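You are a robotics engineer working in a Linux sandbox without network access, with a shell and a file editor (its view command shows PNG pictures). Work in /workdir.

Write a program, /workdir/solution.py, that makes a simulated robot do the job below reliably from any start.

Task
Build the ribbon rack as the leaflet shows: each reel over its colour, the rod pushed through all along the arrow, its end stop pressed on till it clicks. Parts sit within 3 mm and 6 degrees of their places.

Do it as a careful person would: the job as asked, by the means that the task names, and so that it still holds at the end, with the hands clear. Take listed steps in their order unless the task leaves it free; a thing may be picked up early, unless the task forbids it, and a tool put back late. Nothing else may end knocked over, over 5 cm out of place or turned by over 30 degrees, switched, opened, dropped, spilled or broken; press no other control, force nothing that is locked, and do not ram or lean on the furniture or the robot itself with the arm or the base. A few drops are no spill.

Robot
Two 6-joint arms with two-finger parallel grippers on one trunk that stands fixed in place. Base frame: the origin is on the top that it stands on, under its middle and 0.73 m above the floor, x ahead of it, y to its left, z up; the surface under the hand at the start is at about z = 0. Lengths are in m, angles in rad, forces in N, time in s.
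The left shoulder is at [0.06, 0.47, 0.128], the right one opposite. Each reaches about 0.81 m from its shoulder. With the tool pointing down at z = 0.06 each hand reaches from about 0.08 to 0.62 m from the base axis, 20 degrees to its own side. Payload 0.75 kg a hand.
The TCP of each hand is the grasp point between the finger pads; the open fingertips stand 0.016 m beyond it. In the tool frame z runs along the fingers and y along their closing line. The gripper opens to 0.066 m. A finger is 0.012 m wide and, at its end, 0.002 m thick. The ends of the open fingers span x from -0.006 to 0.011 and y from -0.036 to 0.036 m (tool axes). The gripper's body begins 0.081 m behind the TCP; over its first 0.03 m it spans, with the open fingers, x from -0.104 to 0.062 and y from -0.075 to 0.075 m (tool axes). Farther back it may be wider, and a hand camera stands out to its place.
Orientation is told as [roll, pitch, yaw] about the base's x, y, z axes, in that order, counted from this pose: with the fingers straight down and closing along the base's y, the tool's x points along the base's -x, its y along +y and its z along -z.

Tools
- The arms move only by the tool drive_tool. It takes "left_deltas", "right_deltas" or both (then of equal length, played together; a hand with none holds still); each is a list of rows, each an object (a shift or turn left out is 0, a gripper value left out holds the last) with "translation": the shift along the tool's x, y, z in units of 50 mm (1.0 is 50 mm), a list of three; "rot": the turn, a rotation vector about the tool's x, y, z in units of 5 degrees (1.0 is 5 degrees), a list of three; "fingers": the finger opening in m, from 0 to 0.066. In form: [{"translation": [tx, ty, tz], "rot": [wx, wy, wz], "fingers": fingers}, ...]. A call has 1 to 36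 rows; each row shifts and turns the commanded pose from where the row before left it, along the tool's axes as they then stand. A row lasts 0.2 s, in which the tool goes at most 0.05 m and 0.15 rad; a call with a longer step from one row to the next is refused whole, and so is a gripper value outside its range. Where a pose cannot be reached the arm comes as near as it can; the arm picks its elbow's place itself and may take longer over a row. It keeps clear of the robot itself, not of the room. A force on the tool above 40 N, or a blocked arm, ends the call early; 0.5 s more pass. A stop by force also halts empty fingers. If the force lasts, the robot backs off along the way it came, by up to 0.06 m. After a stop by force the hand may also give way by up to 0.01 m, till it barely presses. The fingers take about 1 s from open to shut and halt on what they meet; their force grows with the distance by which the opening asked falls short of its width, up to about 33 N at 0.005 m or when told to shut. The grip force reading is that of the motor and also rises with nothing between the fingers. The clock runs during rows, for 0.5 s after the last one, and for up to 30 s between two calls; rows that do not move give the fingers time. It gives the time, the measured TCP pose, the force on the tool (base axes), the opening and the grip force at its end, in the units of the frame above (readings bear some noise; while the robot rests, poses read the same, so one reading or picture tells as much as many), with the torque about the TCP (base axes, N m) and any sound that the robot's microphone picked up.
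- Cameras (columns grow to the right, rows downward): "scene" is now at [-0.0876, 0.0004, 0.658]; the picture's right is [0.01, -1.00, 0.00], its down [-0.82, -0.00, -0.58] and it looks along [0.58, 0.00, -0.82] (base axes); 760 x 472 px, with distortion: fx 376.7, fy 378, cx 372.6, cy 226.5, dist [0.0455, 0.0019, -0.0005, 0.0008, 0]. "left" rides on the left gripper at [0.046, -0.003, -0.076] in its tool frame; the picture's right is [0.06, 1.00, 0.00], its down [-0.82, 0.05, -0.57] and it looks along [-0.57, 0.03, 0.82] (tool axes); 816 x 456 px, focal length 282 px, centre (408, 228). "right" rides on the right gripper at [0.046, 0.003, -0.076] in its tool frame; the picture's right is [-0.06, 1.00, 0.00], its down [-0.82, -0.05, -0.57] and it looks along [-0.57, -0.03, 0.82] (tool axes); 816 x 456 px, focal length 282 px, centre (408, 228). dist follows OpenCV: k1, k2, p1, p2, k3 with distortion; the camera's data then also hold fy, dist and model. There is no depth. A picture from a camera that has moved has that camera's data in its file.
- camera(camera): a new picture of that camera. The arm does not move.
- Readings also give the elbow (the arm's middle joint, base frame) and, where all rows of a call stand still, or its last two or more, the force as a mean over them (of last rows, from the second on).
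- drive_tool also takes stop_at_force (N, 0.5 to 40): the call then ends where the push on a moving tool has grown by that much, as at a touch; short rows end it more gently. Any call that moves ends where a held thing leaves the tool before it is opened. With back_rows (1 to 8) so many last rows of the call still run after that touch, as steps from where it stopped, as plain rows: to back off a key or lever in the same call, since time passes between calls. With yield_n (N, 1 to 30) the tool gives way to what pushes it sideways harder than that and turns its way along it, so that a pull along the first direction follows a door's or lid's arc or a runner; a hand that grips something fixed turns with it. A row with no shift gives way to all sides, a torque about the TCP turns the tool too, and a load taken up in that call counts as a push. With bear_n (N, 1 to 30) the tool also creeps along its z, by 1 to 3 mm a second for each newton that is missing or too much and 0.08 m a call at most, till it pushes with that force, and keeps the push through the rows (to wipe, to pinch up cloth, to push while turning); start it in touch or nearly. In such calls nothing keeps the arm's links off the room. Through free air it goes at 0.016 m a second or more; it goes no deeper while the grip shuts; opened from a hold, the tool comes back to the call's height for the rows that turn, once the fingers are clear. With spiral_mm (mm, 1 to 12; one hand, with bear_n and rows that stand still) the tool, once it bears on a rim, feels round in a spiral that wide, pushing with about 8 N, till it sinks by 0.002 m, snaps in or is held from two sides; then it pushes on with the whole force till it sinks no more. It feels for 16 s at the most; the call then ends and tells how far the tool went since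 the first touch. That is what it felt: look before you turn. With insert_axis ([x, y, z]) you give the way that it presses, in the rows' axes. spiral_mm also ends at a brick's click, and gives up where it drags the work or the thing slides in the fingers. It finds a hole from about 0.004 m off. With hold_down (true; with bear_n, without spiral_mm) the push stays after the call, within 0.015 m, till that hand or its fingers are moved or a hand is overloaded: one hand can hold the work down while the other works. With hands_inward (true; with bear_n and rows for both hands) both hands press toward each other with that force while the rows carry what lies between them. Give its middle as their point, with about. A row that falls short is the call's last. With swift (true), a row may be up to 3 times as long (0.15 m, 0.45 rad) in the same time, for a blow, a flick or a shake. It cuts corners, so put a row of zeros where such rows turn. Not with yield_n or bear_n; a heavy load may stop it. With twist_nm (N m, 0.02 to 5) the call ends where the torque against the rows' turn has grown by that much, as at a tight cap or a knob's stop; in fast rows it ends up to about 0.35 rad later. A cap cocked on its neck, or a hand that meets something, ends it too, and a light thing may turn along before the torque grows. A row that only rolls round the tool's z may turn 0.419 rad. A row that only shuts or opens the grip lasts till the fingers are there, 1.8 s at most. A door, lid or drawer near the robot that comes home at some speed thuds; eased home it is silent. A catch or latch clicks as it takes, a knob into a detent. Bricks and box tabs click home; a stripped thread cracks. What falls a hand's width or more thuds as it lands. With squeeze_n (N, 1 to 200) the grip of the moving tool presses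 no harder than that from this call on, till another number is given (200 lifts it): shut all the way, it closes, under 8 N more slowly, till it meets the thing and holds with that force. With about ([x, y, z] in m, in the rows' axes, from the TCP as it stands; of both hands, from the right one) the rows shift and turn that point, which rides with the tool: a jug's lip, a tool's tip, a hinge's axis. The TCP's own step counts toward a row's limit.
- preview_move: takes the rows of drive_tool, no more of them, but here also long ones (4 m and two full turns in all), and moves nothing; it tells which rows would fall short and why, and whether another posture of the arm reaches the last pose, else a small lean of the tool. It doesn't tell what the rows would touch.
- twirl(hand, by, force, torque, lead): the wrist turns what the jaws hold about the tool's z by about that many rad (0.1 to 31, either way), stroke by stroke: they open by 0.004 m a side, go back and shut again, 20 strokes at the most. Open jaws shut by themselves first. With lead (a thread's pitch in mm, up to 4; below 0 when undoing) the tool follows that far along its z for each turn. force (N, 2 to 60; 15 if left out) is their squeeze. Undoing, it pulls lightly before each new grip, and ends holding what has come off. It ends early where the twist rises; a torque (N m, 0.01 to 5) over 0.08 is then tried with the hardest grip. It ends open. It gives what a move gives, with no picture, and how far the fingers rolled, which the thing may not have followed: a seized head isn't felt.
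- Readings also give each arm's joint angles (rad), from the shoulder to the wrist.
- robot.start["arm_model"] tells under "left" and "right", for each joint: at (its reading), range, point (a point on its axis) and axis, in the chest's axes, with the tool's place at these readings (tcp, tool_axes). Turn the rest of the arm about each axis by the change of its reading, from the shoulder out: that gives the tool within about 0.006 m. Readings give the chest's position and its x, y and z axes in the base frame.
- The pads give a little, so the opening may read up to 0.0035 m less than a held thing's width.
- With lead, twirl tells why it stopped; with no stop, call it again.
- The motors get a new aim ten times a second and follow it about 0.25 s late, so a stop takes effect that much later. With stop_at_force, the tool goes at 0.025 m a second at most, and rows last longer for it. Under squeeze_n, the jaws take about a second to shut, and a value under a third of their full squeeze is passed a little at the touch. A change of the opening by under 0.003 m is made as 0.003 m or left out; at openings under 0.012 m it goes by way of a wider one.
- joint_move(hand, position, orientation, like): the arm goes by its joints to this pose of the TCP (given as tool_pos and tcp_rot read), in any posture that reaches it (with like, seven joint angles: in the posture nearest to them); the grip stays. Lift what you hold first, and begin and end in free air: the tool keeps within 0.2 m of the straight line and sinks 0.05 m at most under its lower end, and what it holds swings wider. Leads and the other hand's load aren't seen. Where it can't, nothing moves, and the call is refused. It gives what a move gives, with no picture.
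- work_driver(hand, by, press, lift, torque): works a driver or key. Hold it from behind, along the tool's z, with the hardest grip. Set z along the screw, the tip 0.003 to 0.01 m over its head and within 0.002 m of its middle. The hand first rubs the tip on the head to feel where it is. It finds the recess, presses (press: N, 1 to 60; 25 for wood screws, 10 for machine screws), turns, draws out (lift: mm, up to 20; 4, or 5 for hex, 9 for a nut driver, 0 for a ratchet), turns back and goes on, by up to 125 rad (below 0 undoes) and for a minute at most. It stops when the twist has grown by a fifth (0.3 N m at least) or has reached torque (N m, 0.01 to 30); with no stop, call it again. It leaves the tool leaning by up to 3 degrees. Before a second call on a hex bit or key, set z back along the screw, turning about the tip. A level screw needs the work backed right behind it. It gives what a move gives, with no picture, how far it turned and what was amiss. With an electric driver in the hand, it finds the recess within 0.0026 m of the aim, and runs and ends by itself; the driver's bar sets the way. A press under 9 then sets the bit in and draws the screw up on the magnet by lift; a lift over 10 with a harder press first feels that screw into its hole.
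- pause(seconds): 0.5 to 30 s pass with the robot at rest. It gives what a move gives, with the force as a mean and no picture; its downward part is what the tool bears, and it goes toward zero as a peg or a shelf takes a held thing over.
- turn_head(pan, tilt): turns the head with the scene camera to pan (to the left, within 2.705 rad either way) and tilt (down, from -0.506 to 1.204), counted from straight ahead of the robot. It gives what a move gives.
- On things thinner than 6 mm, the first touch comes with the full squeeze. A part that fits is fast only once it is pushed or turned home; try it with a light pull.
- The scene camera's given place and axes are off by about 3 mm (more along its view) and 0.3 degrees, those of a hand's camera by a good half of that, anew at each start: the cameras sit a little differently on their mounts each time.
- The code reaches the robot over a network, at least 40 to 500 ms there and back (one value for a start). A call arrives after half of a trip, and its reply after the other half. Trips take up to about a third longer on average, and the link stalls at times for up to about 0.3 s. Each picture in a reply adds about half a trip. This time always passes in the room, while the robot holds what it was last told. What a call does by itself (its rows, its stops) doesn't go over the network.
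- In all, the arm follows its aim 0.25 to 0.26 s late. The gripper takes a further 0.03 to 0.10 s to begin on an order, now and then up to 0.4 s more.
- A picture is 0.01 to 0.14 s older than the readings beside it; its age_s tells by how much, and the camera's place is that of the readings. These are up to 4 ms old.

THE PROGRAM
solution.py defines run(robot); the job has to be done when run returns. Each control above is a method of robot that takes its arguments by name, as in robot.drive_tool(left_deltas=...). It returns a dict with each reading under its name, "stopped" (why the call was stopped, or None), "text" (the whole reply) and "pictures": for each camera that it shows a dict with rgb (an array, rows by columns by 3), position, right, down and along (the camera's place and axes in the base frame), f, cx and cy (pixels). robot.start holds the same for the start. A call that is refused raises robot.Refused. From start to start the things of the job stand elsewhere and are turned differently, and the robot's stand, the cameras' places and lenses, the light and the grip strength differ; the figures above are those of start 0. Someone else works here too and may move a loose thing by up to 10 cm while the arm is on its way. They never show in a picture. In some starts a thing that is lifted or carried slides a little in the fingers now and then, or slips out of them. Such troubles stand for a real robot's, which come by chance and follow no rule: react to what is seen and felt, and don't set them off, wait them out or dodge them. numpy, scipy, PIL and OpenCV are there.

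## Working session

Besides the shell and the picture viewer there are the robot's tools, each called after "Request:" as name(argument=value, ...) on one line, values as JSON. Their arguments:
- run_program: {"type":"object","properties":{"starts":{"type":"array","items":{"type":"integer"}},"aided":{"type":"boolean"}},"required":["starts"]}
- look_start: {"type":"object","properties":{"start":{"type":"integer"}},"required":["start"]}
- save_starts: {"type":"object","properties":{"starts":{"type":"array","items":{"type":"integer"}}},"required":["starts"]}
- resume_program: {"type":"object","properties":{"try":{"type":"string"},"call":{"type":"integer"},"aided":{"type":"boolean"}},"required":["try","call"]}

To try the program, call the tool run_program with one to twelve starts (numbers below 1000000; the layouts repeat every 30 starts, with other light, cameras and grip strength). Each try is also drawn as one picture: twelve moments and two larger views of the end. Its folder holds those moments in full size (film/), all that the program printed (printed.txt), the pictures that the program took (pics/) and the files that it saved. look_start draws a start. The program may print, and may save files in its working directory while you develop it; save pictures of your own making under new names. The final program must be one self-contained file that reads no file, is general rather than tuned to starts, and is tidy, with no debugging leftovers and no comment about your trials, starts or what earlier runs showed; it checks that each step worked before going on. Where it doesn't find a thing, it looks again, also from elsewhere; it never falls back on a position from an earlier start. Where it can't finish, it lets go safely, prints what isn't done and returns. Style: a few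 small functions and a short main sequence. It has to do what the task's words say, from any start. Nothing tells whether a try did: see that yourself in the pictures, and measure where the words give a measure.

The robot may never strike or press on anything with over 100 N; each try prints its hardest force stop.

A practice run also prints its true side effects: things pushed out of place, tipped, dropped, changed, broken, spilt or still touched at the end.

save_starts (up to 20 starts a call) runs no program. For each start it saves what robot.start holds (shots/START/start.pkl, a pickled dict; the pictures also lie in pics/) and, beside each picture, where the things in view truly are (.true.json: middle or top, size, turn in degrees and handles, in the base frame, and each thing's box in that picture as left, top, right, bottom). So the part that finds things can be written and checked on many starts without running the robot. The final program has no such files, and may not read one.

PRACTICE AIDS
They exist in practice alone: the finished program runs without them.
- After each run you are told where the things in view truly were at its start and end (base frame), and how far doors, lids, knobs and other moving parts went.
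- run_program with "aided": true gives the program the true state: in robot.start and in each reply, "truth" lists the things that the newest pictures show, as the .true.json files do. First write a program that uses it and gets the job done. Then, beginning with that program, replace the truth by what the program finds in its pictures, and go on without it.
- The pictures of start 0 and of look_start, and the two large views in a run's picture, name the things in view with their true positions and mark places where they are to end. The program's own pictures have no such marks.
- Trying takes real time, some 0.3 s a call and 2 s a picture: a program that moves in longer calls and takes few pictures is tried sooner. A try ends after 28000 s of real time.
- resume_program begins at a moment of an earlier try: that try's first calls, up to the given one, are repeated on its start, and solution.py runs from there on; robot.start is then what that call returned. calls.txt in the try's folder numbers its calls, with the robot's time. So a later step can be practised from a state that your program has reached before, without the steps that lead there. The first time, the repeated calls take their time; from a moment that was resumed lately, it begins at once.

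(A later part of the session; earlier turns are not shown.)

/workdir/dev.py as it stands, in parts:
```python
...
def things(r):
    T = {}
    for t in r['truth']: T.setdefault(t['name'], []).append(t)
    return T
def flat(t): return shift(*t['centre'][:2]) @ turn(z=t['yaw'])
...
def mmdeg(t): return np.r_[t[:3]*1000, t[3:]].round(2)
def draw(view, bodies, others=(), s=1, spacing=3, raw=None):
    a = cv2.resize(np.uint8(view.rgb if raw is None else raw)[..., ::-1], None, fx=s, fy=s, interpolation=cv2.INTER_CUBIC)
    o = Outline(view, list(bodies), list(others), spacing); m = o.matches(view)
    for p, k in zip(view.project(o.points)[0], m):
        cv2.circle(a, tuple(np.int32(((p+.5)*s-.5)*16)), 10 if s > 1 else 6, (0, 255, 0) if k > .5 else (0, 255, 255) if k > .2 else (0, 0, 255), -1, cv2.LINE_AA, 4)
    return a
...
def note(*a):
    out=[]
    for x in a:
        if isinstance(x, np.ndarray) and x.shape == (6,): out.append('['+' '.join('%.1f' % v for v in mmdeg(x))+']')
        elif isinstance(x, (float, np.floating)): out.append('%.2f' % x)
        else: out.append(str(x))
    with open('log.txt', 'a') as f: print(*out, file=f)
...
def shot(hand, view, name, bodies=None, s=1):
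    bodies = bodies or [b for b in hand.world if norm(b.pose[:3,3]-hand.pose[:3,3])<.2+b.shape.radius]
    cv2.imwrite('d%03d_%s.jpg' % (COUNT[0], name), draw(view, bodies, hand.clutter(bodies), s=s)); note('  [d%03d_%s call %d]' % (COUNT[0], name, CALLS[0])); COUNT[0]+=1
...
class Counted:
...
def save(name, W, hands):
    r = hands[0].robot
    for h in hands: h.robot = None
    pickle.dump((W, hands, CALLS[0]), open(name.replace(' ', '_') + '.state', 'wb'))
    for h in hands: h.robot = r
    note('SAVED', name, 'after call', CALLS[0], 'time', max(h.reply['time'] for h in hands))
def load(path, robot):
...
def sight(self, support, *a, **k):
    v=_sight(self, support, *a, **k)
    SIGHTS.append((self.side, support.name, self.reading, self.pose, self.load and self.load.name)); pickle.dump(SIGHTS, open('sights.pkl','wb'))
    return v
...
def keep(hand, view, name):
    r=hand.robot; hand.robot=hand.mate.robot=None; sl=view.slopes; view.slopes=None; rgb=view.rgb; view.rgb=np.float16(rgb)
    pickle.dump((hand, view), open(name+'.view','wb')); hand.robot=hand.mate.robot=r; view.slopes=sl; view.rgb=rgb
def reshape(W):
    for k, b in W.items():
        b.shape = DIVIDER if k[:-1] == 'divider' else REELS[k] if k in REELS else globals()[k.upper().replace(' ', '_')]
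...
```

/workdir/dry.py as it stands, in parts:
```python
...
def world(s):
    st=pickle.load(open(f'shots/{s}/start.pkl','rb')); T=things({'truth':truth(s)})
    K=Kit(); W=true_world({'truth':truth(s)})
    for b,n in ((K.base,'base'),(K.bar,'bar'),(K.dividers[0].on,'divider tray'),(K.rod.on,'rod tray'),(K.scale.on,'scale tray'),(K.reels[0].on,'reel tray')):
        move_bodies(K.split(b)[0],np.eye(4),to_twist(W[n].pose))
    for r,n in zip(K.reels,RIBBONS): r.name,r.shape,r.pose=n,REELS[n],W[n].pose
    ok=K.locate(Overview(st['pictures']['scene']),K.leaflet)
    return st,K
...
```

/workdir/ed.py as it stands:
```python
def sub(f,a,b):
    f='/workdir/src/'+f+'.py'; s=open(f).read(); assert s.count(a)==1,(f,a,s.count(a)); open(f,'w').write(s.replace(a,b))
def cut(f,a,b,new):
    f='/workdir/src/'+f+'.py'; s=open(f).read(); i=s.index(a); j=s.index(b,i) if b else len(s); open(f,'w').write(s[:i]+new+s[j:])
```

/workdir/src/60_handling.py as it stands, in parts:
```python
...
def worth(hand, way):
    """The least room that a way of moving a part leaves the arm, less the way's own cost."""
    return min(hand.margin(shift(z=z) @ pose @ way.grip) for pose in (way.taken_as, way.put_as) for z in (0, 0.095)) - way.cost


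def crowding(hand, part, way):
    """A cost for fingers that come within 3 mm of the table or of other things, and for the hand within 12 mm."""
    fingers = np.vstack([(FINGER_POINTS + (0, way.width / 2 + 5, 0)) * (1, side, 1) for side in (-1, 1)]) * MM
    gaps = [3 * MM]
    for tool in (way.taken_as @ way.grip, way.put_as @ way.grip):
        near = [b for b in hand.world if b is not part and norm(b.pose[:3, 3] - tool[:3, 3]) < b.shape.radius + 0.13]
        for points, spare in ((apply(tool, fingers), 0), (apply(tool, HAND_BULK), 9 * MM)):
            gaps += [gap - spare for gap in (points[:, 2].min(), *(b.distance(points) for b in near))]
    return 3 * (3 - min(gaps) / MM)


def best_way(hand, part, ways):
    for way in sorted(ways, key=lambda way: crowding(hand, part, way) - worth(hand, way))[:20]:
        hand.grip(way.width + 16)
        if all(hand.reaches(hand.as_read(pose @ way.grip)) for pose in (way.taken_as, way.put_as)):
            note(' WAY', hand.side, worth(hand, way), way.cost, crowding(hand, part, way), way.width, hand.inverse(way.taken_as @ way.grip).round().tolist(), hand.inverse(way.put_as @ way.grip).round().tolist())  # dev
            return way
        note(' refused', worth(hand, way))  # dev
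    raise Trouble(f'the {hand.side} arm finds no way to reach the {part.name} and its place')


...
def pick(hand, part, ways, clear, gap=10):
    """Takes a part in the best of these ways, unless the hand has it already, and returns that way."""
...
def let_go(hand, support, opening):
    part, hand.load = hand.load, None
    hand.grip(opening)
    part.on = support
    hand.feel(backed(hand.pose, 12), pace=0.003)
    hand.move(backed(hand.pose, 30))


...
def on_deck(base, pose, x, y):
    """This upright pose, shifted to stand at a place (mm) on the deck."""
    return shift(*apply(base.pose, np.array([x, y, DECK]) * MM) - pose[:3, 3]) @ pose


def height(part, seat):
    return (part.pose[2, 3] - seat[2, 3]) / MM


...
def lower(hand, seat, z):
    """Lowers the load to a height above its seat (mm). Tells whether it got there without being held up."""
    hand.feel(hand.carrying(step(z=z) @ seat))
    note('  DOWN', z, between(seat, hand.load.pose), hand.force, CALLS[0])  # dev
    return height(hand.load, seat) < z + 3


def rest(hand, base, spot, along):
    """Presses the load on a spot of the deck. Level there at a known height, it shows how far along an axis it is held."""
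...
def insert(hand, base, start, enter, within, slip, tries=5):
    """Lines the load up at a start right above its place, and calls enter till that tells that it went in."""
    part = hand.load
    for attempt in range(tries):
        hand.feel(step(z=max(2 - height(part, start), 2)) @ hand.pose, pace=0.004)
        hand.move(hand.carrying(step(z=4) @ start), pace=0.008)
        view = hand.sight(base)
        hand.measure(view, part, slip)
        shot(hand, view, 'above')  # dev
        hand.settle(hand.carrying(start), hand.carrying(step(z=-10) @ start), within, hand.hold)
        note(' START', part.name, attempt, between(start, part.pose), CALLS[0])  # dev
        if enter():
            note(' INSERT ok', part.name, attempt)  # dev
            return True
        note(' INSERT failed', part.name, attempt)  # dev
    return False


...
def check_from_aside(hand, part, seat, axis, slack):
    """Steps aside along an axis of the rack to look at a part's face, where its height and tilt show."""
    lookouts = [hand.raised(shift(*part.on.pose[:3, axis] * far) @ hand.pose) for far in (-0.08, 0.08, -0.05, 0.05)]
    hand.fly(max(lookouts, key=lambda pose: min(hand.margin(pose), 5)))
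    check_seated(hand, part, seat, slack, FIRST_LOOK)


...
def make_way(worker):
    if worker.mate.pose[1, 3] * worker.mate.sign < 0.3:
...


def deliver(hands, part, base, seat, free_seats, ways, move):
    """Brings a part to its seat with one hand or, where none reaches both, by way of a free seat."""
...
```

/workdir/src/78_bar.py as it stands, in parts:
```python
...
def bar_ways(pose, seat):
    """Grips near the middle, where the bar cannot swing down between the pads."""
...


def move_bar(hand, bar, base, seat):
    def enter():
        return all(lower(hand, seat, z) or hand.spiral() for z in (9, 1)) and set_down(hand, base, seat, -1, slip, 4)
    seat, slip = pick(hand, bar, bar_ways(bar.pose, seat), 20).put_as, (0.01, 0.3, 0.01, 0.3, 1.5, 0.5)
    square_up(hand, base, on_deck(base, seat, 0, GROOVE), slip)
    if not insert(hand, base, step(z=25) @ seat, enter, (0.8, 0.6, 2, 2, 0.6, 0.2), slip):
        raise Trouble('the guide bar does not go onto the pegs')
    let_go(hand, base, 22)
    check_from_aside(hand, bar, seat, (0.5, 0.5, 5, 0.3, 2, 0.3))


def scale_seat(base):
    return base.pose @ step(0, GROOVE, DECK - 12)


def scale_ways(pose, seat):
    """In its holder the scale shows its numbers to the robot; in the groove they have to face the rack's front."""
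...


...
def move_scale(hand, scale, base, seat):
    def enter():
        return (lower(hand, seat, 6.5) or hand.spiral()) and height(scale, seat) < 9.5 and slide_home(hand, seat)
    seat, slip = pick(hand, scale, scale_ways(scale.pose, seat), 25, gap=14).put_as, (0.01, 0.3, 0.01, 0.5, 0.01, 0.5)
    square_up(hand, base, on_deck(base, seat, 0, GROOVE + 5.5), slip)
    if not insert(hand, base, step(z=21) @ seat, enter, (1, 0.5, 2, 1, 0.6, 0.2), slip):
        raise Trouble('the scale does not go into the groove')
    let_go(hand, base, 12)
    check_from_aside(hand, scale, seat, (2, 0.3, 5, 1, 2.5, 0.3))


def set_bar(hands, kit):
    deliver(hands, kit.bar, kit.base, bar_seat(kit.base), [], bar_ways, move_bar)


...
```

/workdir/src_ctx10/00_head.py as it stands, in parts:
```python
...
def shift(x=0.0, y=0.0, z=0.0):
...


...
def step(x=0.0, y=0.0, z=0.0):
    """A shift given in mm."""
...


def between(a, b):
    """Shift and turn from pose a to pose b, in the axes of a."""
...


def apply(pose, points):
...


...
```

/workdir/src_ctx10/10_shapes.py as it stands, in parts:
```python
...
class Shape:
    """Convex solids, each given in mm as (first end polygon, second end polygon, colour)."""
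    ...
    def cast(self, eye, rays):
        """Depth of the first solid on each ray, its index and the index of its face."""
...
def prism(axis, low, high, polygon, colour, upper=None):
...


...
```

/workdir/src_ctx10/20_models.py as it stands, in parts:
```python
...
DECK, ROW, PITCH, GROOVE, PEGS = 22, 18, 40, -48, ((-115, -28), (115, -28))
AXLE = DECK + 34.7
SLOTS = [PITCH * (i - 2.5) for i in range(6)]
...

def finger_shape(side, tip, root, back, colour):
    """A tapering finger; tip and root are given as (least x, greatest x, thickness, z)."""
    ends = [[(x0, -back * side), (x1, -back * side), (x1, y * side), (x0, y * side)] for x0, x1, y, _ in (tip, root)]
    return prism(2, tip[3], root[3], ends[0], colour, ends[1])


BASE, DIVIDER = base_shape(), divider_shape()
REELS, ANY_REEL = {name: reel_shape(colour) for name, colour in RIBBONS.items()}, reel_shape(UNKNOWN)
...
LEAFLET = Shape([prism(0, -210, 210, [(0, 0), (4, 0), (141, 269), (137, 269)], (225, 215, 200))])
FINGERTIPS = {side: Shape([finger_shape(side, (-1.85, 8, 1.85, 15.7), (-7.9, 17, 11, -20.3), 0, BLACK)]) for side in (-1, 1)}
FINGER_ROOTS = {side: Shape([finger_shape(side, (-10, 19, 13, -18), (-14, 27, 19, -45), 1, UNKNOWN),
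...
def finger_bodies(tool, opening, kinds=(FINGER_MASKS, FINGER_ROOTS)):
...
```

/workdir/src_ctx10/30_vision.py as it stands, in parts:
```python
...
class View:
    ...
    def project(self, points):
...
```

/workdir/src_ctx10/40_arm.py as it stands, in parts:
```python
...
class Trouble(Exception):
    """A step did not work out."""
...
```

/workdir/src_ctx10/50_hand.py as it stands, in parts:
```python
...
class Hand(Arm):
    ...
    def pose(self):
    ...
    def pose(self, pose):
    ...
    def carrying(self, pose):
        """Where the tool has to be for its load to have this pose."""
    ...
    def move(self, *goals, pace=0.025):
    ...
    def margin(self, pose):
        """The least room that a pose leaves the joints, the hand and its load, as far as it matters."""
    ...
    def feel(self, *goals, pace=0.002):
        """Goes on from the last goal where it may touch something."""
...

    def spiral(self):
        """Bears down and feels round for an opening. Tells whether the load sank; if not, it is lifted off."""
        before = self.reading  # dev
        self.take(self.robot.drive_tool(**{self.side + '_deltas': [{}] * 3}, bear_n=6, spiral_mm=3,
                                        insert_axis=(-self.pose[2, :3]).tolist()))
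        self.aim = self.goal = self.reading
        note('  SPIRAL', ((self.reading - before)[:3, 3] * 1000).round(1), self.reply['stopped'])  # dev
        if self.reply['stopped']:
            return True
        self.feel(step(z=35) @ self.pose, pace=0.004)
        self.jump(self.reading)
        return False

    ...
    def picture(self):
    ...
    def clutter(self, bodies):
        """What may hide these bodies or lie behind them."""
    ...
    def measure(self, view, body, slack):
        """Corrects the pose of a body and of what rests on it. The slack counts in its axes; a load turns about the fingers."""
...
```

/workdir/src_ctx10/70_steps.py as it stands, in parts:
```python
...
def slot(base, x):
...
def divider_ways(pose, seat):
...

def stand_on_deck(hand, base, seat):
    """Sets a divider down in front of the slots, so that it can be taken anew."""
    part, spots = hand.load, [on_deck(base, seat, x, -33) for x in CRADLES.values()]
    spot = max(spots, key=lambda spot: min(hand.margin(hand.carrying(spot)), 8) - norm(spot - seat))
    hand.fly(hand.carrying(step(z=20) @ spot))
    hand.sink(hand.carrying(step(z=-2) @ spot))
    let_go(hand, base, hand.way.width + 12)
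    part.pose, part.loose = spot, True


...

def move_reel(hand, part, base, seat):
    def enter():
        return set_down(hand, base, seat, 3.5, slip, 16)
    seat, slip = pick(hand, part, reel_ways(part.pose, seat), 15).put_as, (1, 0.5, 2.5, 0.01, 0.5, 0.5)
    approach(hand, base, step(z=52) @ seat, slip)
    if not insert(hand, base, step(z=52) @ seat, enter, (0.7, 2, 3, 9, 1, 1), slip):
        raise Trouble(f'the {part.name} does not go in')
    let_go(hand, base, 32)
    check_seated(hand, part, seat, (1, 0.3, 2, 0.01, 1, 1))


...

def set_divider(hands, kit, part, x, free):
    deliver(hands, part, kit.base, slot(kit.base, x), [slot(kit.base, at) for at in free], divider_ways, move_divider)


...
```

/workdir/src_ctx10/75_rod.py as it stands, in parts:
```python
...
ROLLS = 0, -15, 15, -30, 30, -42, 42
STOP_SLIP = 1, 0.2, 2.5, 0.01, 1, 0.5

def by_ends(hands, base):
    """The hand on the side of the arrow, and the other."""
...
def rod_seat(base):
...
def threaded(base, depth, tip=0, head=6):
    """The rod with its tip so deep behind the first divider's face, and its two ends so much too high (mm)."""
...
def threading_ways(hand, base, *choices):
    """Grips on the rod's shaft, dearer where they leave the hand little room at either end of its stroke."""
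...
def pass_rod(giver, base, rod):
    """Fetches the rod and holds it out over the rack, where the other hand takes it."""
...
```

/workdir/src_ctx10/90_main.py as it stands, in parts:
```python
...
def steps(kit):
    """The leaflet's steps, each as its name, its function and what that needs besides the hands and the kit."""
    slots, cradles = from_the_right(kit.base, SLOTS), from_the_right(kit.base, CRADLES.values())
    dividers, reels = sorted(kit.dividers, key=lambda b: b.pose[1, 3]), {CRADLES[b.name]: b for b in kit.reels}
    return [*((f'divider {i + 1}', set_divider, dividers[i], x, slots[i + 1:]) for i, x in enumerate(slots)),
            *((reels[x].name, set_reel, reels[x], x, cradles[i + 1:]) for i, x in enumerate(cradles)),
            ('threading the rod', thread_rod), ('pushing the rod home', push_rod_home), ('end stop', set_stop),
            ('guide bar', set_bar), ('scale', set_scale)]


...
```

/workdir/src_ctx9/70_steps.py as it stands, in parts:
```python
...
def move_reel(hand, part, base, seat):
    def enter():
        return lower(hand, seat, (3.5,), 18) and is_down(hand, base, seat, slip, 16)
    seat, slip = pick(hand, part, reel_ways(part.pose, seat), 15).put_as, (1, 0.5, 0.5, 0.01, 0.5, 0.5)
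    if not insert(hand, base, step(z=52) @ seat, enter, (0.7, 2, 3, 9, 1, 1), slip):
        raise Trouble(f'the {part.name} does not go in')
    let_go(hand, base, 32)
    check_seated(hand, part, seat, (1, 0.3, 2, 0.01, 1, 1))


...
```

```bash
cd /workdir && cat > e.py <<'EOF'
from ed import *
sub('60_handling', '''        hand.feel(step(z=max(2 - height(part, start), 2)) @ hand.pose, pace=0.004)
''', '''        if height(part, start) < 0:
            hand.feel(step(z=-height(part, start)) @ hand.pose, pace=0.004)
''')
sub('60_handling', '(-0.08, 0.08, -0.05, 0.05)', '(-0.09, -0.06, 0.09, 0.06)')
sub('60_handling', '''    for way in sorted(ways, key=lambda way: crowding(hand, part, way) - worth(hand, way))[:20]:
''', '''    costs = [(crowding(hand, part, way), way) for way in ways]
    for cost, way in sorted(costs, key=lambda entry: entry[0] - worth(hand, entry[1]))[:20]:
        if cost > 24:
            continue
''')
cut('70_steps', 'def stand_on_deck', 'def move_reel', '''def standing_places(base):
    return [on_deck(base, base.pose, x, FRONT) for x in range(-80, 81, 20)]


def move_divider(hand, part, base, seat):
    def enter():
        return lower(hand, seat, 7) and lower(hand, seat, 0.5) or hand.spiral(2)
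    way = pick(hand, part, divider_ways(part.pose, seat), 45, gap=12)
    seat = way.put_as
    spots = [shift(*(place - seat)[:3, 3]) @ seat for place in standing_places(base)]
    spot = max(spots, key=lambda spot: min(hand.margin(hand.carrying(spot)), 8) / 4 - norm(spot - seat) / 0.02)
    rest(hand, base, spot, 1)
    if abs(seat[2, 3] - spot[2, 3]) < MM:
        hand.feel(hand.pose)
        let_go(hand, base, way.width + 12)
        part.loose = True
        return
    if not insert(hand, base, step(z=22) @ seat, enter, (0.6, 0.7, 2.5, 1, 1, 0.5), (1, 0.4, 0.1, 0.2, 0.5, 0.5), tries=2):
        raise Trouble('the divider does not go in')
    let_go(hand, base, way.width + 12)
    check_from_aside(hand, part, seat, 0, (0.5, 3, 3, 8, 0.5, 0.5))


''')
sub('70_steps', '(1, 0.5, 2.5, 0.01, 0.5, 0.5)', '(1, 0.5, 0.5, 0.01, 0.5, 0.5)')
sub('70_steps', '''def set_divider(hands, kit, part, x, free):
    deliver(hands, part, kit.base, slot(kit.base, x), [slot(kit.base, at) for at in free], divider_ways, move_divider)''',
'''def set_divider(hands, kit, part, x):
    deliver(hands, part, kit.base, slot(kit.base, x), standing_places(kit.base), divider_ways, move_divider)''')
sub('90_main', 'dividers[i], x, slots[i + 1:])', 'dividers[i], x)')
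sub('20_models', 'AXLE = DECK + 34.7', 'AXLE, FRONT = DECK + 34.7, -31')
sub('50_hand', 'def spiral(self):', 'def spiral(self, width=3):')
sub('50_hand', 'spiral_mm=3,', 'spiral_mm=width,')
cut('78_bar', 'def move_bar', 'def scale_seat', '''def move_bar(hand, bar, base, seat):
    def enter():
        return (lower(hand, seat, 9) and lower(hand, seat, 1) or hand.spiral()) and height(bar, seat) < 9
    seat = pick(hand, bar, bar_ways(bar.pose, seat), 20).put_as
    rest(hand, base, on_deck(base, seat, 0, GROOVE), 0)
    if not insert(hand, base, step(z=25) @ seat, enter, (0.8, 0.6, 2, 2, 0.6, 0.2), (0.01, 0.3, 0.01, 0.3, 1.5, 0.5), tries=3):
        raise Trouble('the guide bar does not go onto the pegs')
    let_go(hand, base, 22)
    check_from_aside(hand, bar, seat, 1, (0.5, 0.5, 5, 0.3, 2, 0.3))


''')
cut('78_bar', '''    seat, slip = pick(hand, scale''', 'def set_bar', '''    seat = pick(hand, scale, scale_ways(scale.pose, seat), 25, gap=14).put_as
    rest(hand, base, on_deck(base, seat, 0, GROOVE + 5.5), 0)
    if not insert(hand, base, step(z=21) @ seat, enter, (1, 0.5, 2, 1, 0.6, 0.2), (0.01, 0.3, 0.01, 0.5, 0.01, 0.5), tries=3):
        raise Trouble('the scale does not go into the groove')
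    let_go(hand, base, 12)
    check_from_aside(hand, scale, seat, 1, (2, 0.3, 5, 1, 2.5, 0.3))


''')
sub('75_rod', 'STOP_SLIP = 1, 0.2, 2.5, 0.01, 1, 0.5', 'STOP_SLIP = 1, 0.2, 1, 0.01, 1, 0.5')
EOF
python3 e.py; diff src_ctx7/75_rod.py src/75_rod.py | grep -n -i "slip\|0.01, 1, 0.5" | head; cat dry.py | head -70
```

```text
6:> STOP_SLIP = 1, 0.2, 1, 0.01, 1, 0.5
70:<     if not insert(hand, base, [step(z=z) @ seat for z in (12, 0)], (3, 1, 3, 9, 2, 2), (1, 0.2, 1, 0.01, 1, 0.5), 2):
72:>     approach(hand, base, step(z=12) @ seat, STOP_SLIP)
73:>     if not insert(hand, base, step(z=12) @ seat, lambda: lower(hand, seat, 0), (3, 1, 3, 9, 2, 2), STOP_SLIP):
75:<     hands, seat, slip = (hand, hand.mate), stop_seat(base), (1, 0.2, 1, 0.01, 1, 0.5)
77:<     hand.measure(hand.sight(base, FIRST_LOOK), stop, slip)
80:>     approach(hand, base, seat @ step(45, 0, 5), STOP_SLIP)
82:<         hand.measure(view, stop, slip)
84:>         hand.measure(view, stop, STOP_SLIP)
from dev import *
import dev, os
from t12 import truth
OUT=[]
dev.note=lambda *a: OUT.append(a)
dev.keep=dev.shot=dev.save=lambda *a,**k: None
dev.SAG=dev.SAG*0; dev.PLAY=dev.PLAY*0
Arm.play_out=dev._play
class Fake:
    class Refused(Exception): pass
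    def __init__(s, start): s.start=start; s.r={k:v for k,v in start.items()}; s.r['stopped']=None; s.r['text']=''; s.hands={}; s.worst={}; s.rows=0; s.info={}
    def put(s, side, P):
        s.r[side+'_tool_pos']=P[:3,3].tolist(); s.r[side+'_tcp_rot']=Rotation.from_matrix(P[:3,:3]@DOWN[:3,:3].T).as_euler('xyz').tolist()
    def joint_move(s, hand, position, orientation, like=None): s.put(hand, shift(*position)@DOWN); return dict(s.r)
    def preview_move(s, **k): return {'text':''}
    def low(s,k,v,info=''):
        if v<s.worst.get(k,99): s.worst[k]=v; s.info[(id(s.worst),k)]=info
    def drive_tool(s, **k):
        s.r['heard']='click' if len(k)>1 else None
        for side in ('left','right'):
            h=s.hands[side]; P=tool_of(s.r,side)
            for row in k.get(side+'_deltas',[]):
                s.rows+=1
                if 'fingers' in row:
                    if row['fingers']>0: s.r[side+'_gripper_width']=row['fingers']
                    else: s.r[side+'_gripper_width']=(WIDTH[0]-1)*MM
                if 'rot' in row:
                    assert norm(row['translation'])<=1 and norm(row['rot'])*5<=8.59, row
                    P=P@from_twist(np.r_[np.array(row['translation'])*.05, np.array(row['rot'])*5])
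                    pts=apply(P,HAND_BULK); s.low('room',h.room(P),'%s q%s z%.0f'%(side[0],h.inverse(P).round().astype(int).tolist(),P[2,3]/MM)); s.low('self',h.clearance(apply(P,HAND_CORNERS))); s.low('elbow',95-h.sign*(h.elbow(P)-h.shoulder)[1]/MM,side[0])
                    if h.load: pts=np.vstack([pts,apply(P,np.linspace(0,apply(h.hold,h.load.shape.corners[::5]),8).reshape(-1,3))])
                    s.low('free',h.world.free_space(pts)/MM)
                    body=apply(P,HAND_BULK[HAND_BULK[:,2]<0])
                    d,n=min((b.distance(body),b.name) for b in h.world if b is not h.world.leaflet and b is not h.load and norm(b.pose[:3,3]-P[:3,3])<.25 or b is h.world.base); s.low('body',d/MM,'%s %s lean%.0f z%.0f'%(side[0],n,np.degrees(np.arccos(min(-P[2,2],1))),P[2,3]/MM))
                    m=apply(tool_of(s.r,h.mate.side),HAND_BULK); s.low('mate',norm(m[:,None]-apply(P,HAND_BULK),axis=2).min()/MM)
            s.put(side,P)
        return dict(s.r)
WIDTH=[0]
_grasp=dev.grasp
def grasp(hand,part,way,*a,**k): WIDTH[0]=way.width; _grasp(hand,part,way,*a,**k)
dev.grasp=grasp
Hand.sight=lambda self,*a,**k: None
Hand.measure=lambda self,*a,**k: True
class V:
    def without(s,o): return s
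Hand.picture=lambda self: V()
def world(s):
    st=pickle.load(open(f'shots/{s}/start.pkl','rb')); T=things({'truth':truth(s)})
    K=Kit(); W=true_world({'truth':truth(s)})
    for b,n in ((K.base,'base'),(K.bar,'bar'),(K.dividers[0].on,'divider tray'),(K.rod.on,'rod tray'),(K.scale.on,'scale tray'),(K.reels[0].on,'reel tray')):
        move_bodies(K.split(b)[0],np.eye(4),to_twist(W[n].pose))
    for r,n in zip(K.reels,RIBBONS): r.name,r.shape,r.pose=n,REELS[n],W[n].pose
    ok=K.locate(Overview(st['pictures']['scene']),K.leaflet)
    return st,K
if __name__=='__main__':
  for s in map(int,sys.argv[1:]):
    try: st,K=world(s)
    except KeyError as e: print(s,'no truth',e); continue
    R=Fake(st); hands=[Hand(R,side,K) for side in ('left','right')]; hands[0].mate,hands[1].mate=hands[::-1]; R.hands={h.side:h for h in hands}
    for h in hands: h.jump(h.home)
    groups={}; t0=time.time()
    S=steps(K)
    if os.environ.get('LAST'): S=S[-2:]
    for name,task,*needs in S:
        R.worst=groups.setdefault('div' if 'divider' in name else 'reel' if 'reel' in name else name.split()[0][:5],{})
        try: task(hands,K,*needs)
        except Trouble as e: print(s,name,'TROUBLE',e); break
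    R.worst=groups.setdefault('end',{}); finish(R,hands)
    lim=dict(room=5,self=3,free=20,body=12,mate=40,elbow=20)
    print(s,'leaf %.2f %.2f %.0f wall %.2f %.2f'%(*K.leaflet.pose[:2,3],heading(K.leaflet.pose),*K.sides),'rows',R.rows,'|',' '.join(f'{g}:'+','.join(f'{k}={v:.0f}({R.info[(id(w),k)]})' for k,v in w.items() if v<lim[k]) for g,w in groups.items() if any(v<lim[k] for k,v in w.items())),'| fly',sum(a[0]=='  FLY' for a in OUT),'%.0fs'%(time.time()-t0),flush=True)
```

```bash
cd /workdir && sed -i 's/^dev.keep=dev.shot/dev.keep=dev.shot/' dry.py && (timeout 500 python3 dry.py 4 6 12 14 > dry_a.txt 2>&1 & timeout 500 python3 dry.py 9 15 21 24 > dry_b.txt 2>&1; wait); cat dry_a.txt dry_b.txt | cut -c1-400
```

```text
4 leaf 0.53 -0.06 -91 wall -0.66 0.55 rows 4058 | guide:free=19() | fly 0 26s
6 leaf 0.45 -0.02 -87 wall -0.65 0.55 rows 3815 |  | fly 0 25s
12 leaf 0.51 -0.10 -92 wall -0.66 0.55 rows 4052 | threa:room=3(r q[49, 17, 69, 10, 120, 68] z263),body=11(r scale lean47 z37),mate=40() | fly 0 26s
14 leaf 0.42 -0.12 -91 wall -0.64 0.55 rows 4798 | threa:mate=34() | fly 2 26s
9 leaf 0.52 -0.03 -91 wall -0.65 0.55 rows 3546 |  | fly 0 27s
15 leaf 0.48 -0.05 -93 wall -0.61 0.60 rows 3862 | threa:mate=26() pushi:mate=23() | fly 0 28s
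21 leaf 0.47 -0.19 -79 wall -0.65 0.55 rows 3984 |  | fly 0 25s
24 leaf 0.40 0.04 -92 wall -0.66 0.65 rows 3769 | end:room=5(r q[76, 8, 104, 6, 43, 166] z137) | fly 0 27s
```

```bash
cd /workdir && grep -h "SAVED thread" runs/054_start*/log.txt; cat > solution.py <<'EOF'
import sys; sys.path.insert(0,'/workdir')
import dev
from dev import *
def tru(hand, base, name='reel rod'):
    T = things(hand.robot.camera(camera='scene')); b = T['rack base'][0]; B = flat(b); t = T[name][0]
    return 'T', (apply(inv(B), t['centre'])*1000).round(1).tolist(), 'yaw', round((t['yaw']-b['yaw']+90)%180-90), 'tilt', t.get('tilt'), t.get('foot_top_z'), 'base', b['centre'][:2]
def run(robot):
    robot = Counted(robot); kit, hands = load('/workdir/runs/054_start72/threading_the_rod.state', robot)
    (hand, mate), base, rod = by_ends(hands, kit.base), kit.base, kit.rod
    if hand.load is not rod and (mate.load is rod or rod.pose[1, 3] * hand.sign < -0.05):
        pass_rod(mate, base, rod)
    make_way(hand)
    pick(hand, rod, threading_ways(hand, base, (28, 18, 38), (12, 8, 4), ROLLS), 25)
    save('held', kit, hands)
    for i, (d, a, b) in enumerate([(-60, 30, 30), (-45, 9, 15), (-25, 0, 6), (-25, 6, 12), (-25, -6, 0)]):
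        hand.move(hand.carrying(threaded(base, d, a, b)), pace=0.008) if i else hand.fly(hand.carrying(threaded(base, d, a, b)))
        view = hand.picture(); keep(hand, view, 'own%d' % i); shot(hand, view, 'own')
        note('X', d, a, b, between(rod_seat(base), rod.pose), *tru(hand, base))
EOF
```

```text
SAVED threading the rod after call 915 time 1704.50
SAVED threading the rod after call 648 time 1396.00
SAVED threading the rod after call 657 time 1423.20
```

Request:
resume_program(try="054_start72", call=648, aided=true)

```text
start 72: the program ran to its end; ended at 1519 s after 58 calls; force stops 0; side effects: rr rod is still touched; picture: runs/056_start72/film.png
truly, at the start (base frame, m): rack base middle [0.38, -0.042, 0.021], turned 101.0 degrees; divider middle [0.16, 0.346, 0.037], turned -72.0 degrees; divider middle [0.174, 0.304, 0.037], turned -72.0 degrees; divider middle [0.188, 0.262, 0.037], turned -72.0 degrees; divider middle [0.201, 0.22, 0.037], turned -72.0 degrees; divider middle [0.215, 0.179, 0.037], turned -72.0 degrees; divider middle [0.229, 0.137, 0.037], turned -72.0 degrees; red ribbon reel middle [0.428, 0.253, 0.034], turned 13.0 degrees; yellow ribbon reel middle [0.39, 0.414, 0.034], turned 13.0 degrees; green ribbon reel middle [0.44, 0.199, 0.034], turned 13.0 degrees; blue ribbon reel middle [0.415, 0.306, 0.034], turned 13.0 degrees; purple ribbon reel middle [0.403, 0.36, 0.034], turned 13.0 degrees; reel rod middle [0.188, -0.351, 0.025], turned -2.0 degrees; guide bar middle [0.384, -0.376, 0.005], turned 99.0 degrees; brass inch scale middle [0.222, -0.102, 0.019], turned -93.0 degrees; black end stop middle [0.24, -0.352, 0.016], turned 178.0 degrees
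truly, at the end (base frame, m): rack base middle [0.38, -0.043, 0.021], turned 101.0 degrees; divider middle [0.344, 0.052, 0.041], turned 101.0 degrees; divider middle [0.352, 0.013, 0.041], turned 101.0 degrees; divider middle [0.359, -0.026, 0.041], turned -79.0 degrees; divider middle [0.366, -0.066, 0.041], turned -79.0 degrees; divider middle [0.374, -0.105, 0.041], turned -79.0 degrees; divider middle [0.382, -0.144, 0.041], turned 101.0 degrees; red ribbon reel middle [0.378, -0.124, 0.051], turned -169.0 degrees; yellow ribbon reel middle [0.37, -0.085, 0.051], turned -169.0 degrees; green ribbon reel middle [0.363, -0.045, 0.051], turned -169.0 degrees; blue ribbon reel middle [0.355, -0.005, 0.051], turned -169.0 degrees; purple ribbon reel middle [0.348, 0.032, 0.051], turned -169.0 degrees; reel rod middle [0.327, 0.21, 0.047], turned -8.0 degrees; guide bar middle [0.384, -0.376, 0.005], turned 99.0 degrees; brass inch scale middle [0.222, -0.102, 0.019], turned -93.0 degrees; black end stop middle [0.24, -0.352, 0.016], turned 178.0 degrees
```

```bash
cd /workdir && grep -E "^X| WAY|hold|measure" runs/056_start72/log.txt | cut -c1-200; ls runs/056_start72/pics | tail -24 | tr '\n' ' '; python3 - <<'EOF'
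from dev import *
ims=[]
for i in (1,2,3,4):
    hand,view=pickle.load(open(f'runs/056_start72/own{i}.view','rb')); 
    a=np.uint8(np.clip(np.float32(view.rgb),0,255))[...,::-1]
    if i==2: cv2.imwrite('v/b.png',a)
    p=view.project(apply(hand.load.pose,[(0.1255,0,0)]))[0][0].astype(int)
    ims.append(cv2.resize(a[max(p[1]-60,0):p[1]+100,p[0]-60:p[0]+60],None,fx=3.3,fy=3.3,interpolation=cv2.INTER_CUBIC))
top=cv2.imread('v/b.png'); row=np.hstack(ims); W=max(top.shape[1],row.shape[1])
pad=lambda a: np.pad(a,((0,0),(0,W-a.shape[1]),(0,0)))
cv2.imwrite('v/a.png',np.vstack([pad(top),pad(row)]))
EOF
```

```text
 WAY right 11.50 4.50 2.63 9.80 [60.0, 30.0, 107.0, -9.0, 89.0, 151.0] [42.0, 23.0, 91.0, 50.0, 51.0, -86.0]
  measure right rod 0.59 143 [0.0 -0.0 -0.1 -0.0 -0.0 0.0]
  hold 8.60 [-0.0 0.0 0.6 -0.0 -0.3 0.0]
 WAY left 16.00 0.00 0.00 9.80 [-56.0, 24.0, 87.0, -20.0, 39.0, 36.0] [-29.0, 8.0, 122.0, -43.0, 36.0, 83.0]
  measure left rod 0.72 95 [0.0 1.2 2.4 0.0 0.0 -0.7]
  hold 8.30 [-1.1 0.0 3.6 0.0 0.2 0.0]
X -60 30 30 [-283.6 0.2 27.8 0.3 -0.4 -0.4] T [290.4, 5.7, 81.0] yaw -81 tilt 90 [0.068, 0.094] base [0.38, -0.043]
X -45 9 15 [-270.0 -0.7 6.3 0.1 1.2 -0.2] T [277.3, 6.2, 59.0] yaw 73 tilt 91 [0.045, 0.074] base [0.38, -0.043]
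X -25 0 6 [-250.8 -1.1 -1.9 0.2 1.4 -0.5] T [258.1, 6.9, 51.0] yaw 68 tilt 92 [0.036, 0.066] base [0.38, -0.043]
X -25 6 12 [-250.7 0.7 4.6 0.1 1.2 -0.1] T [257.7, 4.9, 58.0] yaw 73 tilt 91 [0.043, 0.072] base [0.38, -0.043]
X -25 -6 0 [-250.6 2.2 -4.9 0.4 1.1 -0.1] T [258.5, 3.8, 47.0] yaw 71 tilt 91 [0.032, 0.062] base [0.38, -0.043]
735_left.json 735_left.png 737_left.json 737_left.png 750_left.json 750_left.png 751_scene.json 751_scene.png 753_left.json 753_left.png 754_scene.json 754_scene.png 756_left.json 756_left.png 757_scene.json 757_scene.png 759_left.json 759_left.png 760_scene.json 760_scene.png 762_left.json 762_left.png 763_scene.json 763_scene.png 
```

View /workdir/v/a.png

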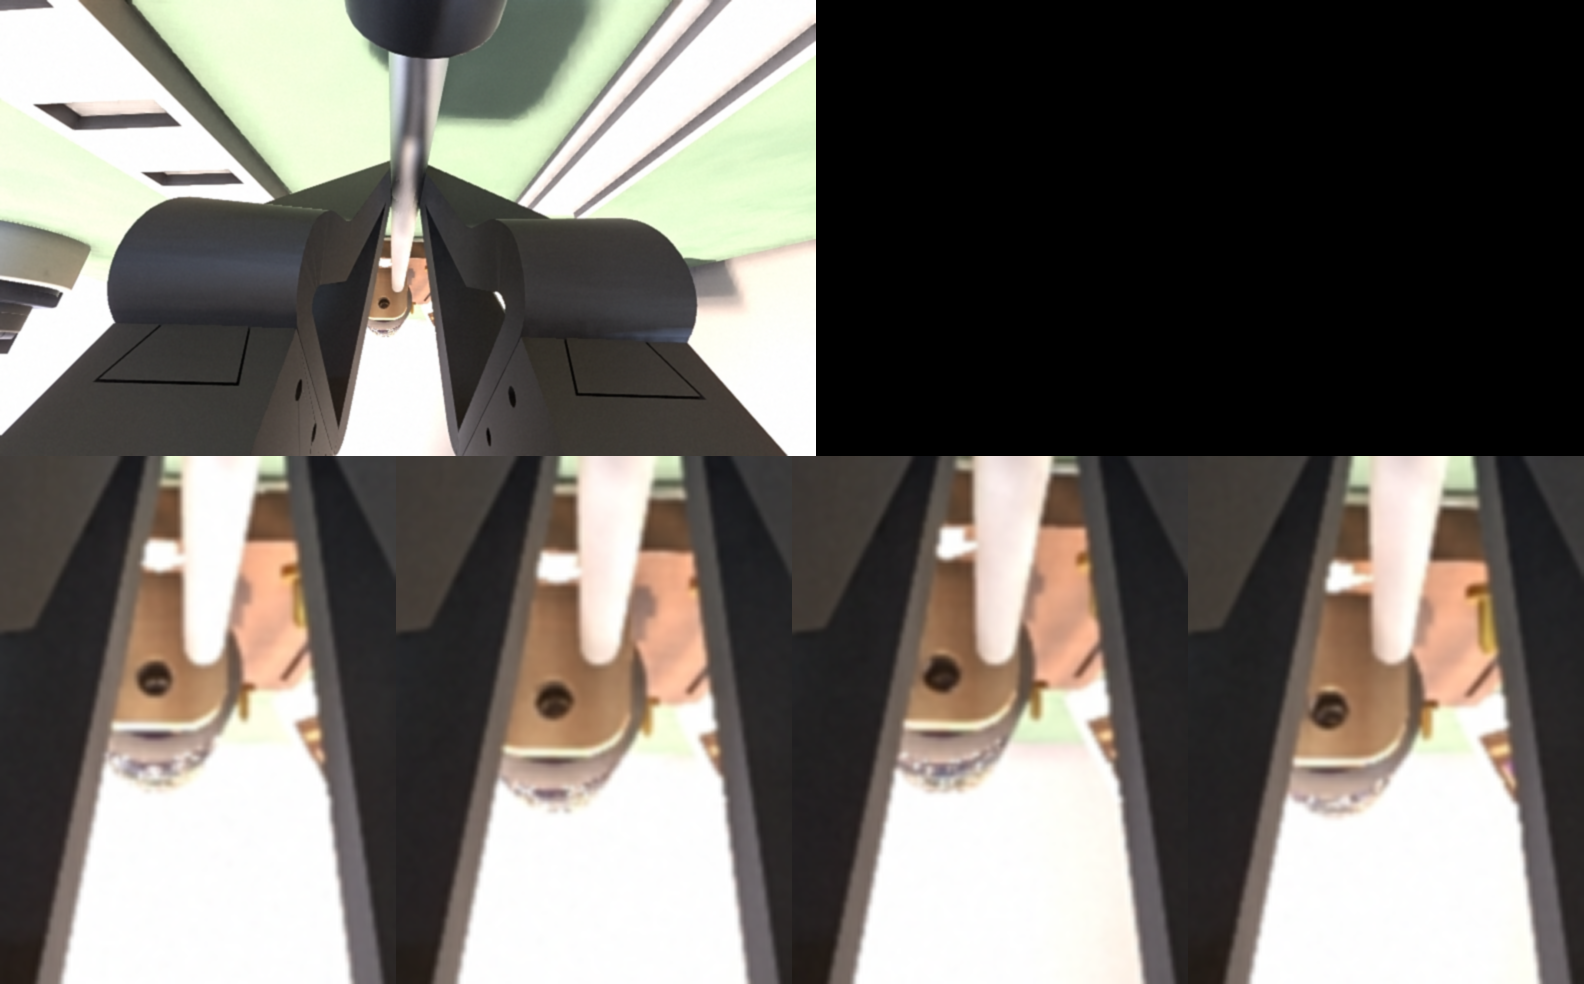

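```bash
cd /workdir && cat > t45.py <<'EOF'
from dev import *
import dev
dev.note=lambda *a: print(*[mmdeg(x) if isinstance(x,np.ndarray) and x.shape==(6,) else round(x,2) if isinstance(x,float) else x for x in a])
dev.shot=lambda *a,**k: None
ims=[]
for f in sys.argv[1:]:
    hand,view=pickle.load(open(f,'rb')); view.rgb=np.float32(view.rgb); base=hand.world.base; rod=hand.load
    hand.picture=lambda: view
    print(f, 'before', mmdeg(between(rod_seat(base), rod.pose@step(TIP))))
    t=time.time()
    try: hand.sight(base, (6,10,7,1,1.5,1.5))
    except Lost as e: print(e)
    hand.measure(view, rod, (1.5,.2,2.5,.01,2,.2))
    print('  tip', mmdeg(between(rod_seat(base), rod.pose@step(TIP))), 'centre', (apply(inv(base.pose), rod.pose[:3,3])*1000).round(1), round(time.time()-t,1))
    bodies=[b for b in hand.world if b.on is base]+[rod]
    a=draw(view,bodies,hand.clutter(bodies),s=3,spacing=2)
    p=view.project(apply(rod.pose,[(0.1255,0,0)]))[0][0].astype(int)*3
    ims.append(a[max(p[1]-330,0):p[1]+200,p[0]-180:p[0]+180])
cv2.imwrite('v/a.png',np.hstack([i[:min(j.shape[0] for j in ims)] for i in ims]))
EOF
python3 t45.py runs/056_start72/own{0,1,2,4}.view
```

```text
runs/056_start72/own0.view before [-158.11   -0.61   28.63    0.28   -0.39   -0.36]
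  sight left base 0.61 11 [ -0.06 -14.15   0.43   0.4   -0.01   0.99]
  sight left base 0.3 10 [ 0.21 -0.16  0.23  0.11  0.48  0.06]
the base is not where it was
  measure left rod 0.73 164 [-1.58  0.09 -1.53 -0.   -1.45  0.02]
  tip [-159.72   -0.47   31.53    0.27   -1.84   -0.34] centre [288.   17.7  83.4] 2.4
runs/056_start72/own1.view before [-144.51   -1.1     3.62    0.07    1.23   -0.19]
  sight left base 0.66 32 [-0.83 -8.32  1.94  0.5  -0.33  1.8 ]
  sight left base 0.55 33 [ 0.7  -7.86  1.6   1.06 -0.48  1.55]
the base is not where it was
  measure left rod 0.6 170 [-2.44  0.19 -1.68  0.   -0.27  0.05]
  tip [-146.96   -0.75    2.83    0.07    0.96   -0.14] centre [275.2  18.5  60.8] 2.4
runs/056_start72/own2.view before [-125.33   -2.24   -5.02    0.21    1.42   -0.51]
  sight left base 0.46 37 [ -0.51 -11.86  -0.15   0.32  -0.18   0.9 ]
  sight left base 0.47 42 [-1.32 -8.75  0.66  1.08 -0.24  1.41]
  measure left rod 0.71 170 [-2.51  0.17 -1.64  0.   -0.21  0.05]
  tip [-129.59   12.18   -6.69    0.37    1.44    1.3 ] centre [257.8   8.7  52.4] 2.4
runs/056_start72/own4.view before [-125.07    2.01   -7.3     0.37    1.11   -0.09]
  sight left base 0.71 34 [-0.35 -8.36 -0.08  0.56 -0.45  1.83]
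  sight left base 0.72 35 [-1.05 -7.81  0.98  0.72 -0.56  1.82]
the base is not where it was
  measure left rod 0.72 170 [-2.52  0.16 -1.64  0.   -0.15  0.05]
  tip [-127.61    2.33   -8.41    0.37    0.95   -0.04] centre [255.9  15.6  49.6] 2.1
```

View /workdir/v/a.png

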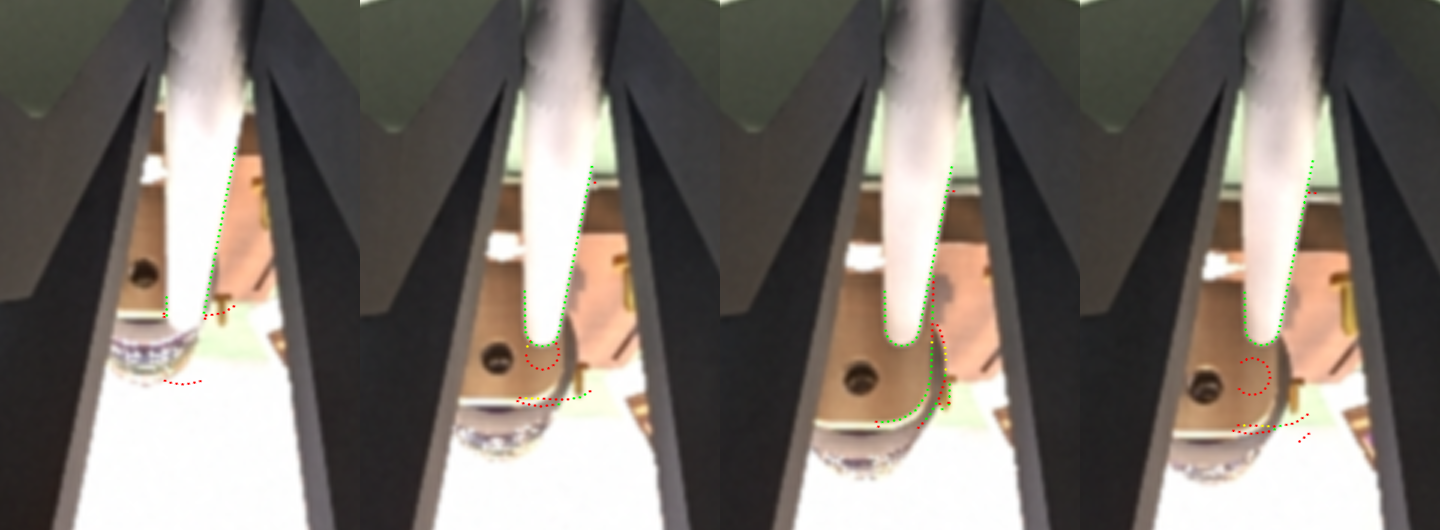

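```bash
cd /workdir && cat > t46.py <<'EOF'
from dev import *
hand,view=pickle.load(open('runs/056_start72/own2.view','rb')); view.rgb=np.float32(view.rgb)
ims=[]
for back in (1,-2):
    R={side: Shape([finger_shape(side, (-10, 19, 13, -18), (-14, 27, 19, -45), back, UNKNOWN), box((-14, 32), (-side*back, 24 * side), (-64, -45), UNKNOWN)]) for side in (-1, 1)}
    B=finger_bodies(hand.pose, hand.opening, (FINGER_MASKS,R))
    px=np.mgrid[0:816,0:456].reshape(2,-1).T; body=view.cast(B,px)[1].reshape(816,456).T
    a=cv2.resize(np.uint8(np.clip(view.rgb*1.0,0,255)**.7*255**.3)[...,::-1],None,fx=2,fy=2); b=cv2.resize(np.uint8(body+1),None,fx=2,fy=2,interpolation=0)
    a[cv2.morphologyEx(b,cv2.MORPH_GRADIENT,np.ones((2,2)))>0]=(0,0,255); ims.append(a[250:,450:1200])
cv2.imwrite('v/a.png',np.hstack(ims))
EOF
python3 t46.py
```

```text
(no output)
```

View /workdir/v/a.png

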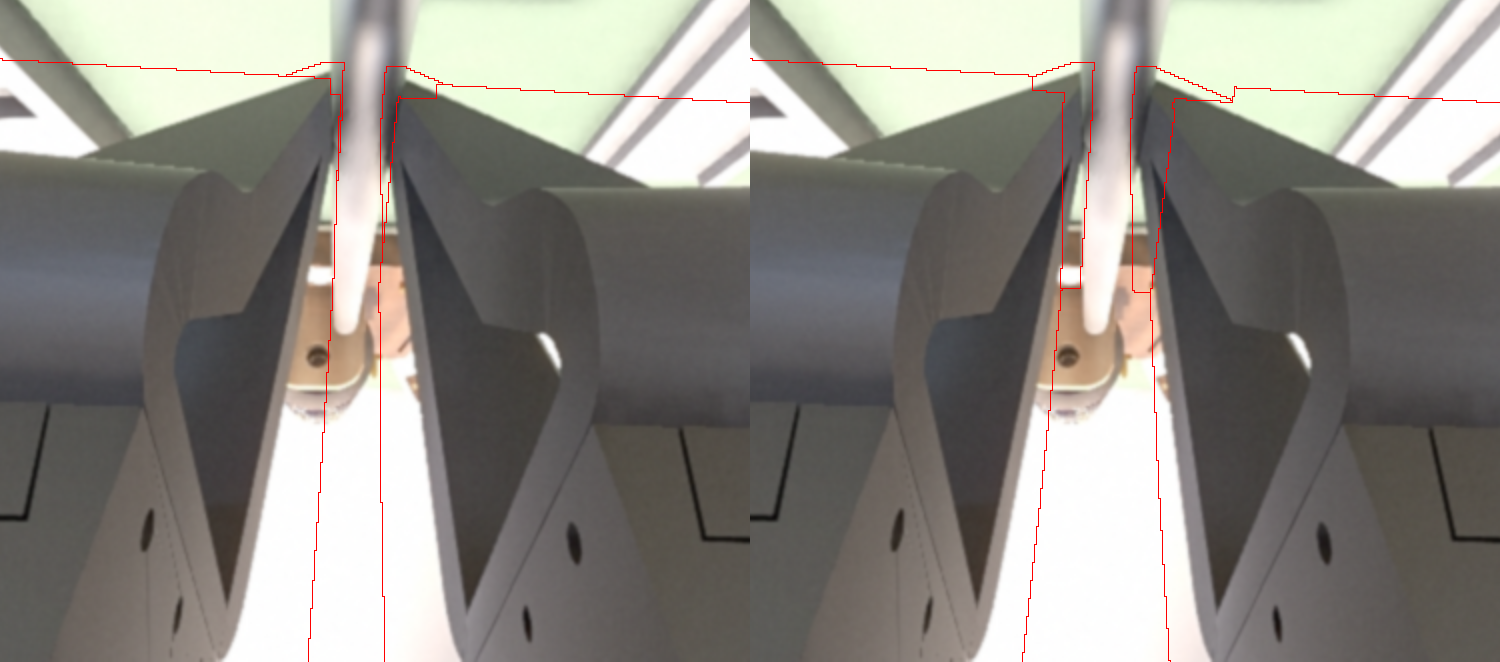

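```bash
cd /workdir && cat > e.py <<'EOF'
from ed import *
cut('20_models', 'def finger_shape', 'BASE, DIVIDER =', '''def finger_shapes(colour, *sections):
    """Two tapering fingers; each section is given as (least x, greatest x, inner y, outer y, z)."""
    def piece(side, tip, root):
        ends = [[(x0, y0 * side), (x1, y0 * side), (x1, y1 * side), (x0, y1 * side)] for x0, x1, y0, y1, _ in (tip, root)]
        return prism(2, tip[4], root[4], ends[0], colour, ends[1])
    return {side: Shape([piece(side, *pair) for pair in zip(sections, sections[1:])]) for side in (-1, 1)}


''')
cut('20_models', 'FINGERTIPS = ', 'FINGER_POINTS', '''FINGERTIPS = finger_shapes(BLACK, (-1.85, 8, 0, 1.85, 15.7), (-7.9, 17, 0, 11, -20.3))
FINGER_MASKS = finger_shapes(UNKNOWN, (-3, 9.2, -0.6, 2.8, 17), (-9.5, 18.5, 1.6, 12.5, -20))
FINGER_ROOTS = finger_shapes(UNKNOWN, (-10, 19, 1.6, 13, -18), (-14, 27, 3.8, 19, -44), (-14, 32, 3.8, 24, -45), (-14, 32, 5, 24, -64))
''')
EOF
python3 e.py; cat > t46.py <<'EOF'
from dev import *
hand,view=pickle.load(open('runs/056_start72/own2.view','rb')); view.rgb=np.float32(view.rgb)
B=finger_bodies(hand.pose, hand.opening)
px=np.mgrid[0:816,0:456].reshape(2,-1).T; body=view.cast(B,px)[1].reshape(816,456).T
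a=cv2.resize(np.uint8(np.clip(view.rgb*1.0,0,255)**.7*255**.3)[...,::-1],None,fx=2,fy=2); b=cv2.resize(np.uint8(body>=0),None,fx=2,fy=2,interpolation=0)
a[cv2.morphologyEx(b,cv2.MORPH_GRADIENT,np.ones((2,2)))>0]=(0,0,255); cv2.imwrite('v/b.png',a[250:780,650:1000])
EOF
python3 t46.py; python3 t45.py runs/056_start72/own{0,1,2,4}.view; python3 -c "
import cv2,numpy as np
a,b=cv2.imread('v/a.png'),cv2.imread('v/b.png'); cv2.imwrite('v/a.png',np.hstack([a,b[:a.shape[0]]]))"
```

```text
runs/056_start72/own0.view before [-158.11   -0.61   28.63    0.28   -0.39   -0.36]
  sight left base 0.19 36 [ 1.66  5.98  1.65 -0.14  0.5  -0.43]
  sight left base 0.22 44 [ 0.98 -7.32  0.85  1.7  -0.27  2.49]
the base is not where it was
  measure left rod 0.75 187 [-1.58  0.1  -1.51  0.   -1.47  0.03]
  tip [-159.73   -0.42   31.62    0.27   -1.86   -0.33] centre [288.   17.7  83.5] 3.5
runs/056_start72/own1.view before [-144.51   -1.1     3.62    0.07    1.23   -0.19]
  sight left base 0.57 75 [-3.   -9.29 -2.11  0.77  0.16  1.47]
  measure left rod 0.63 193 [-2.48  0.17 -1.63  0.   -0.27  0.03]
  tip [-148.71   13.4    -0.04   -0.07    0.81    1.5 ] centre [276.9   7.9  57.6] 1.5
runs/056_start72/own2.view before [-125.33   -2.24   -5.02    0.21    1.42   -0.51]
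  sight left base 0.5 76 [-1.35 -9.14 -1.6   0.71 -0.15  1.53]
  measure left rod 0.72 190 [-2.53  0.15 -1.6   0.   -0.22  0.03]
  tip [-128.42   12.19   -8.38   -0.01    1.34    1.19] centre [256.7   8.4  50.5] 1.5
runs/056_start72/own4.view before [-125.07    2.01   -7.3     0.37    1.11   -0.09]
  sight left base 0.65 72 [-1.79 -9.4  -2.23  0.95 -0.14  1.37]
  measure left rod 0.73 192 [-2.52  0.14 -1.6   0.   -0.18  0.03]
  tip [-128.3    16.7   -11.44    0.43    1.06    1.61] centre [256.5   4.8  46.8] 1.6
```

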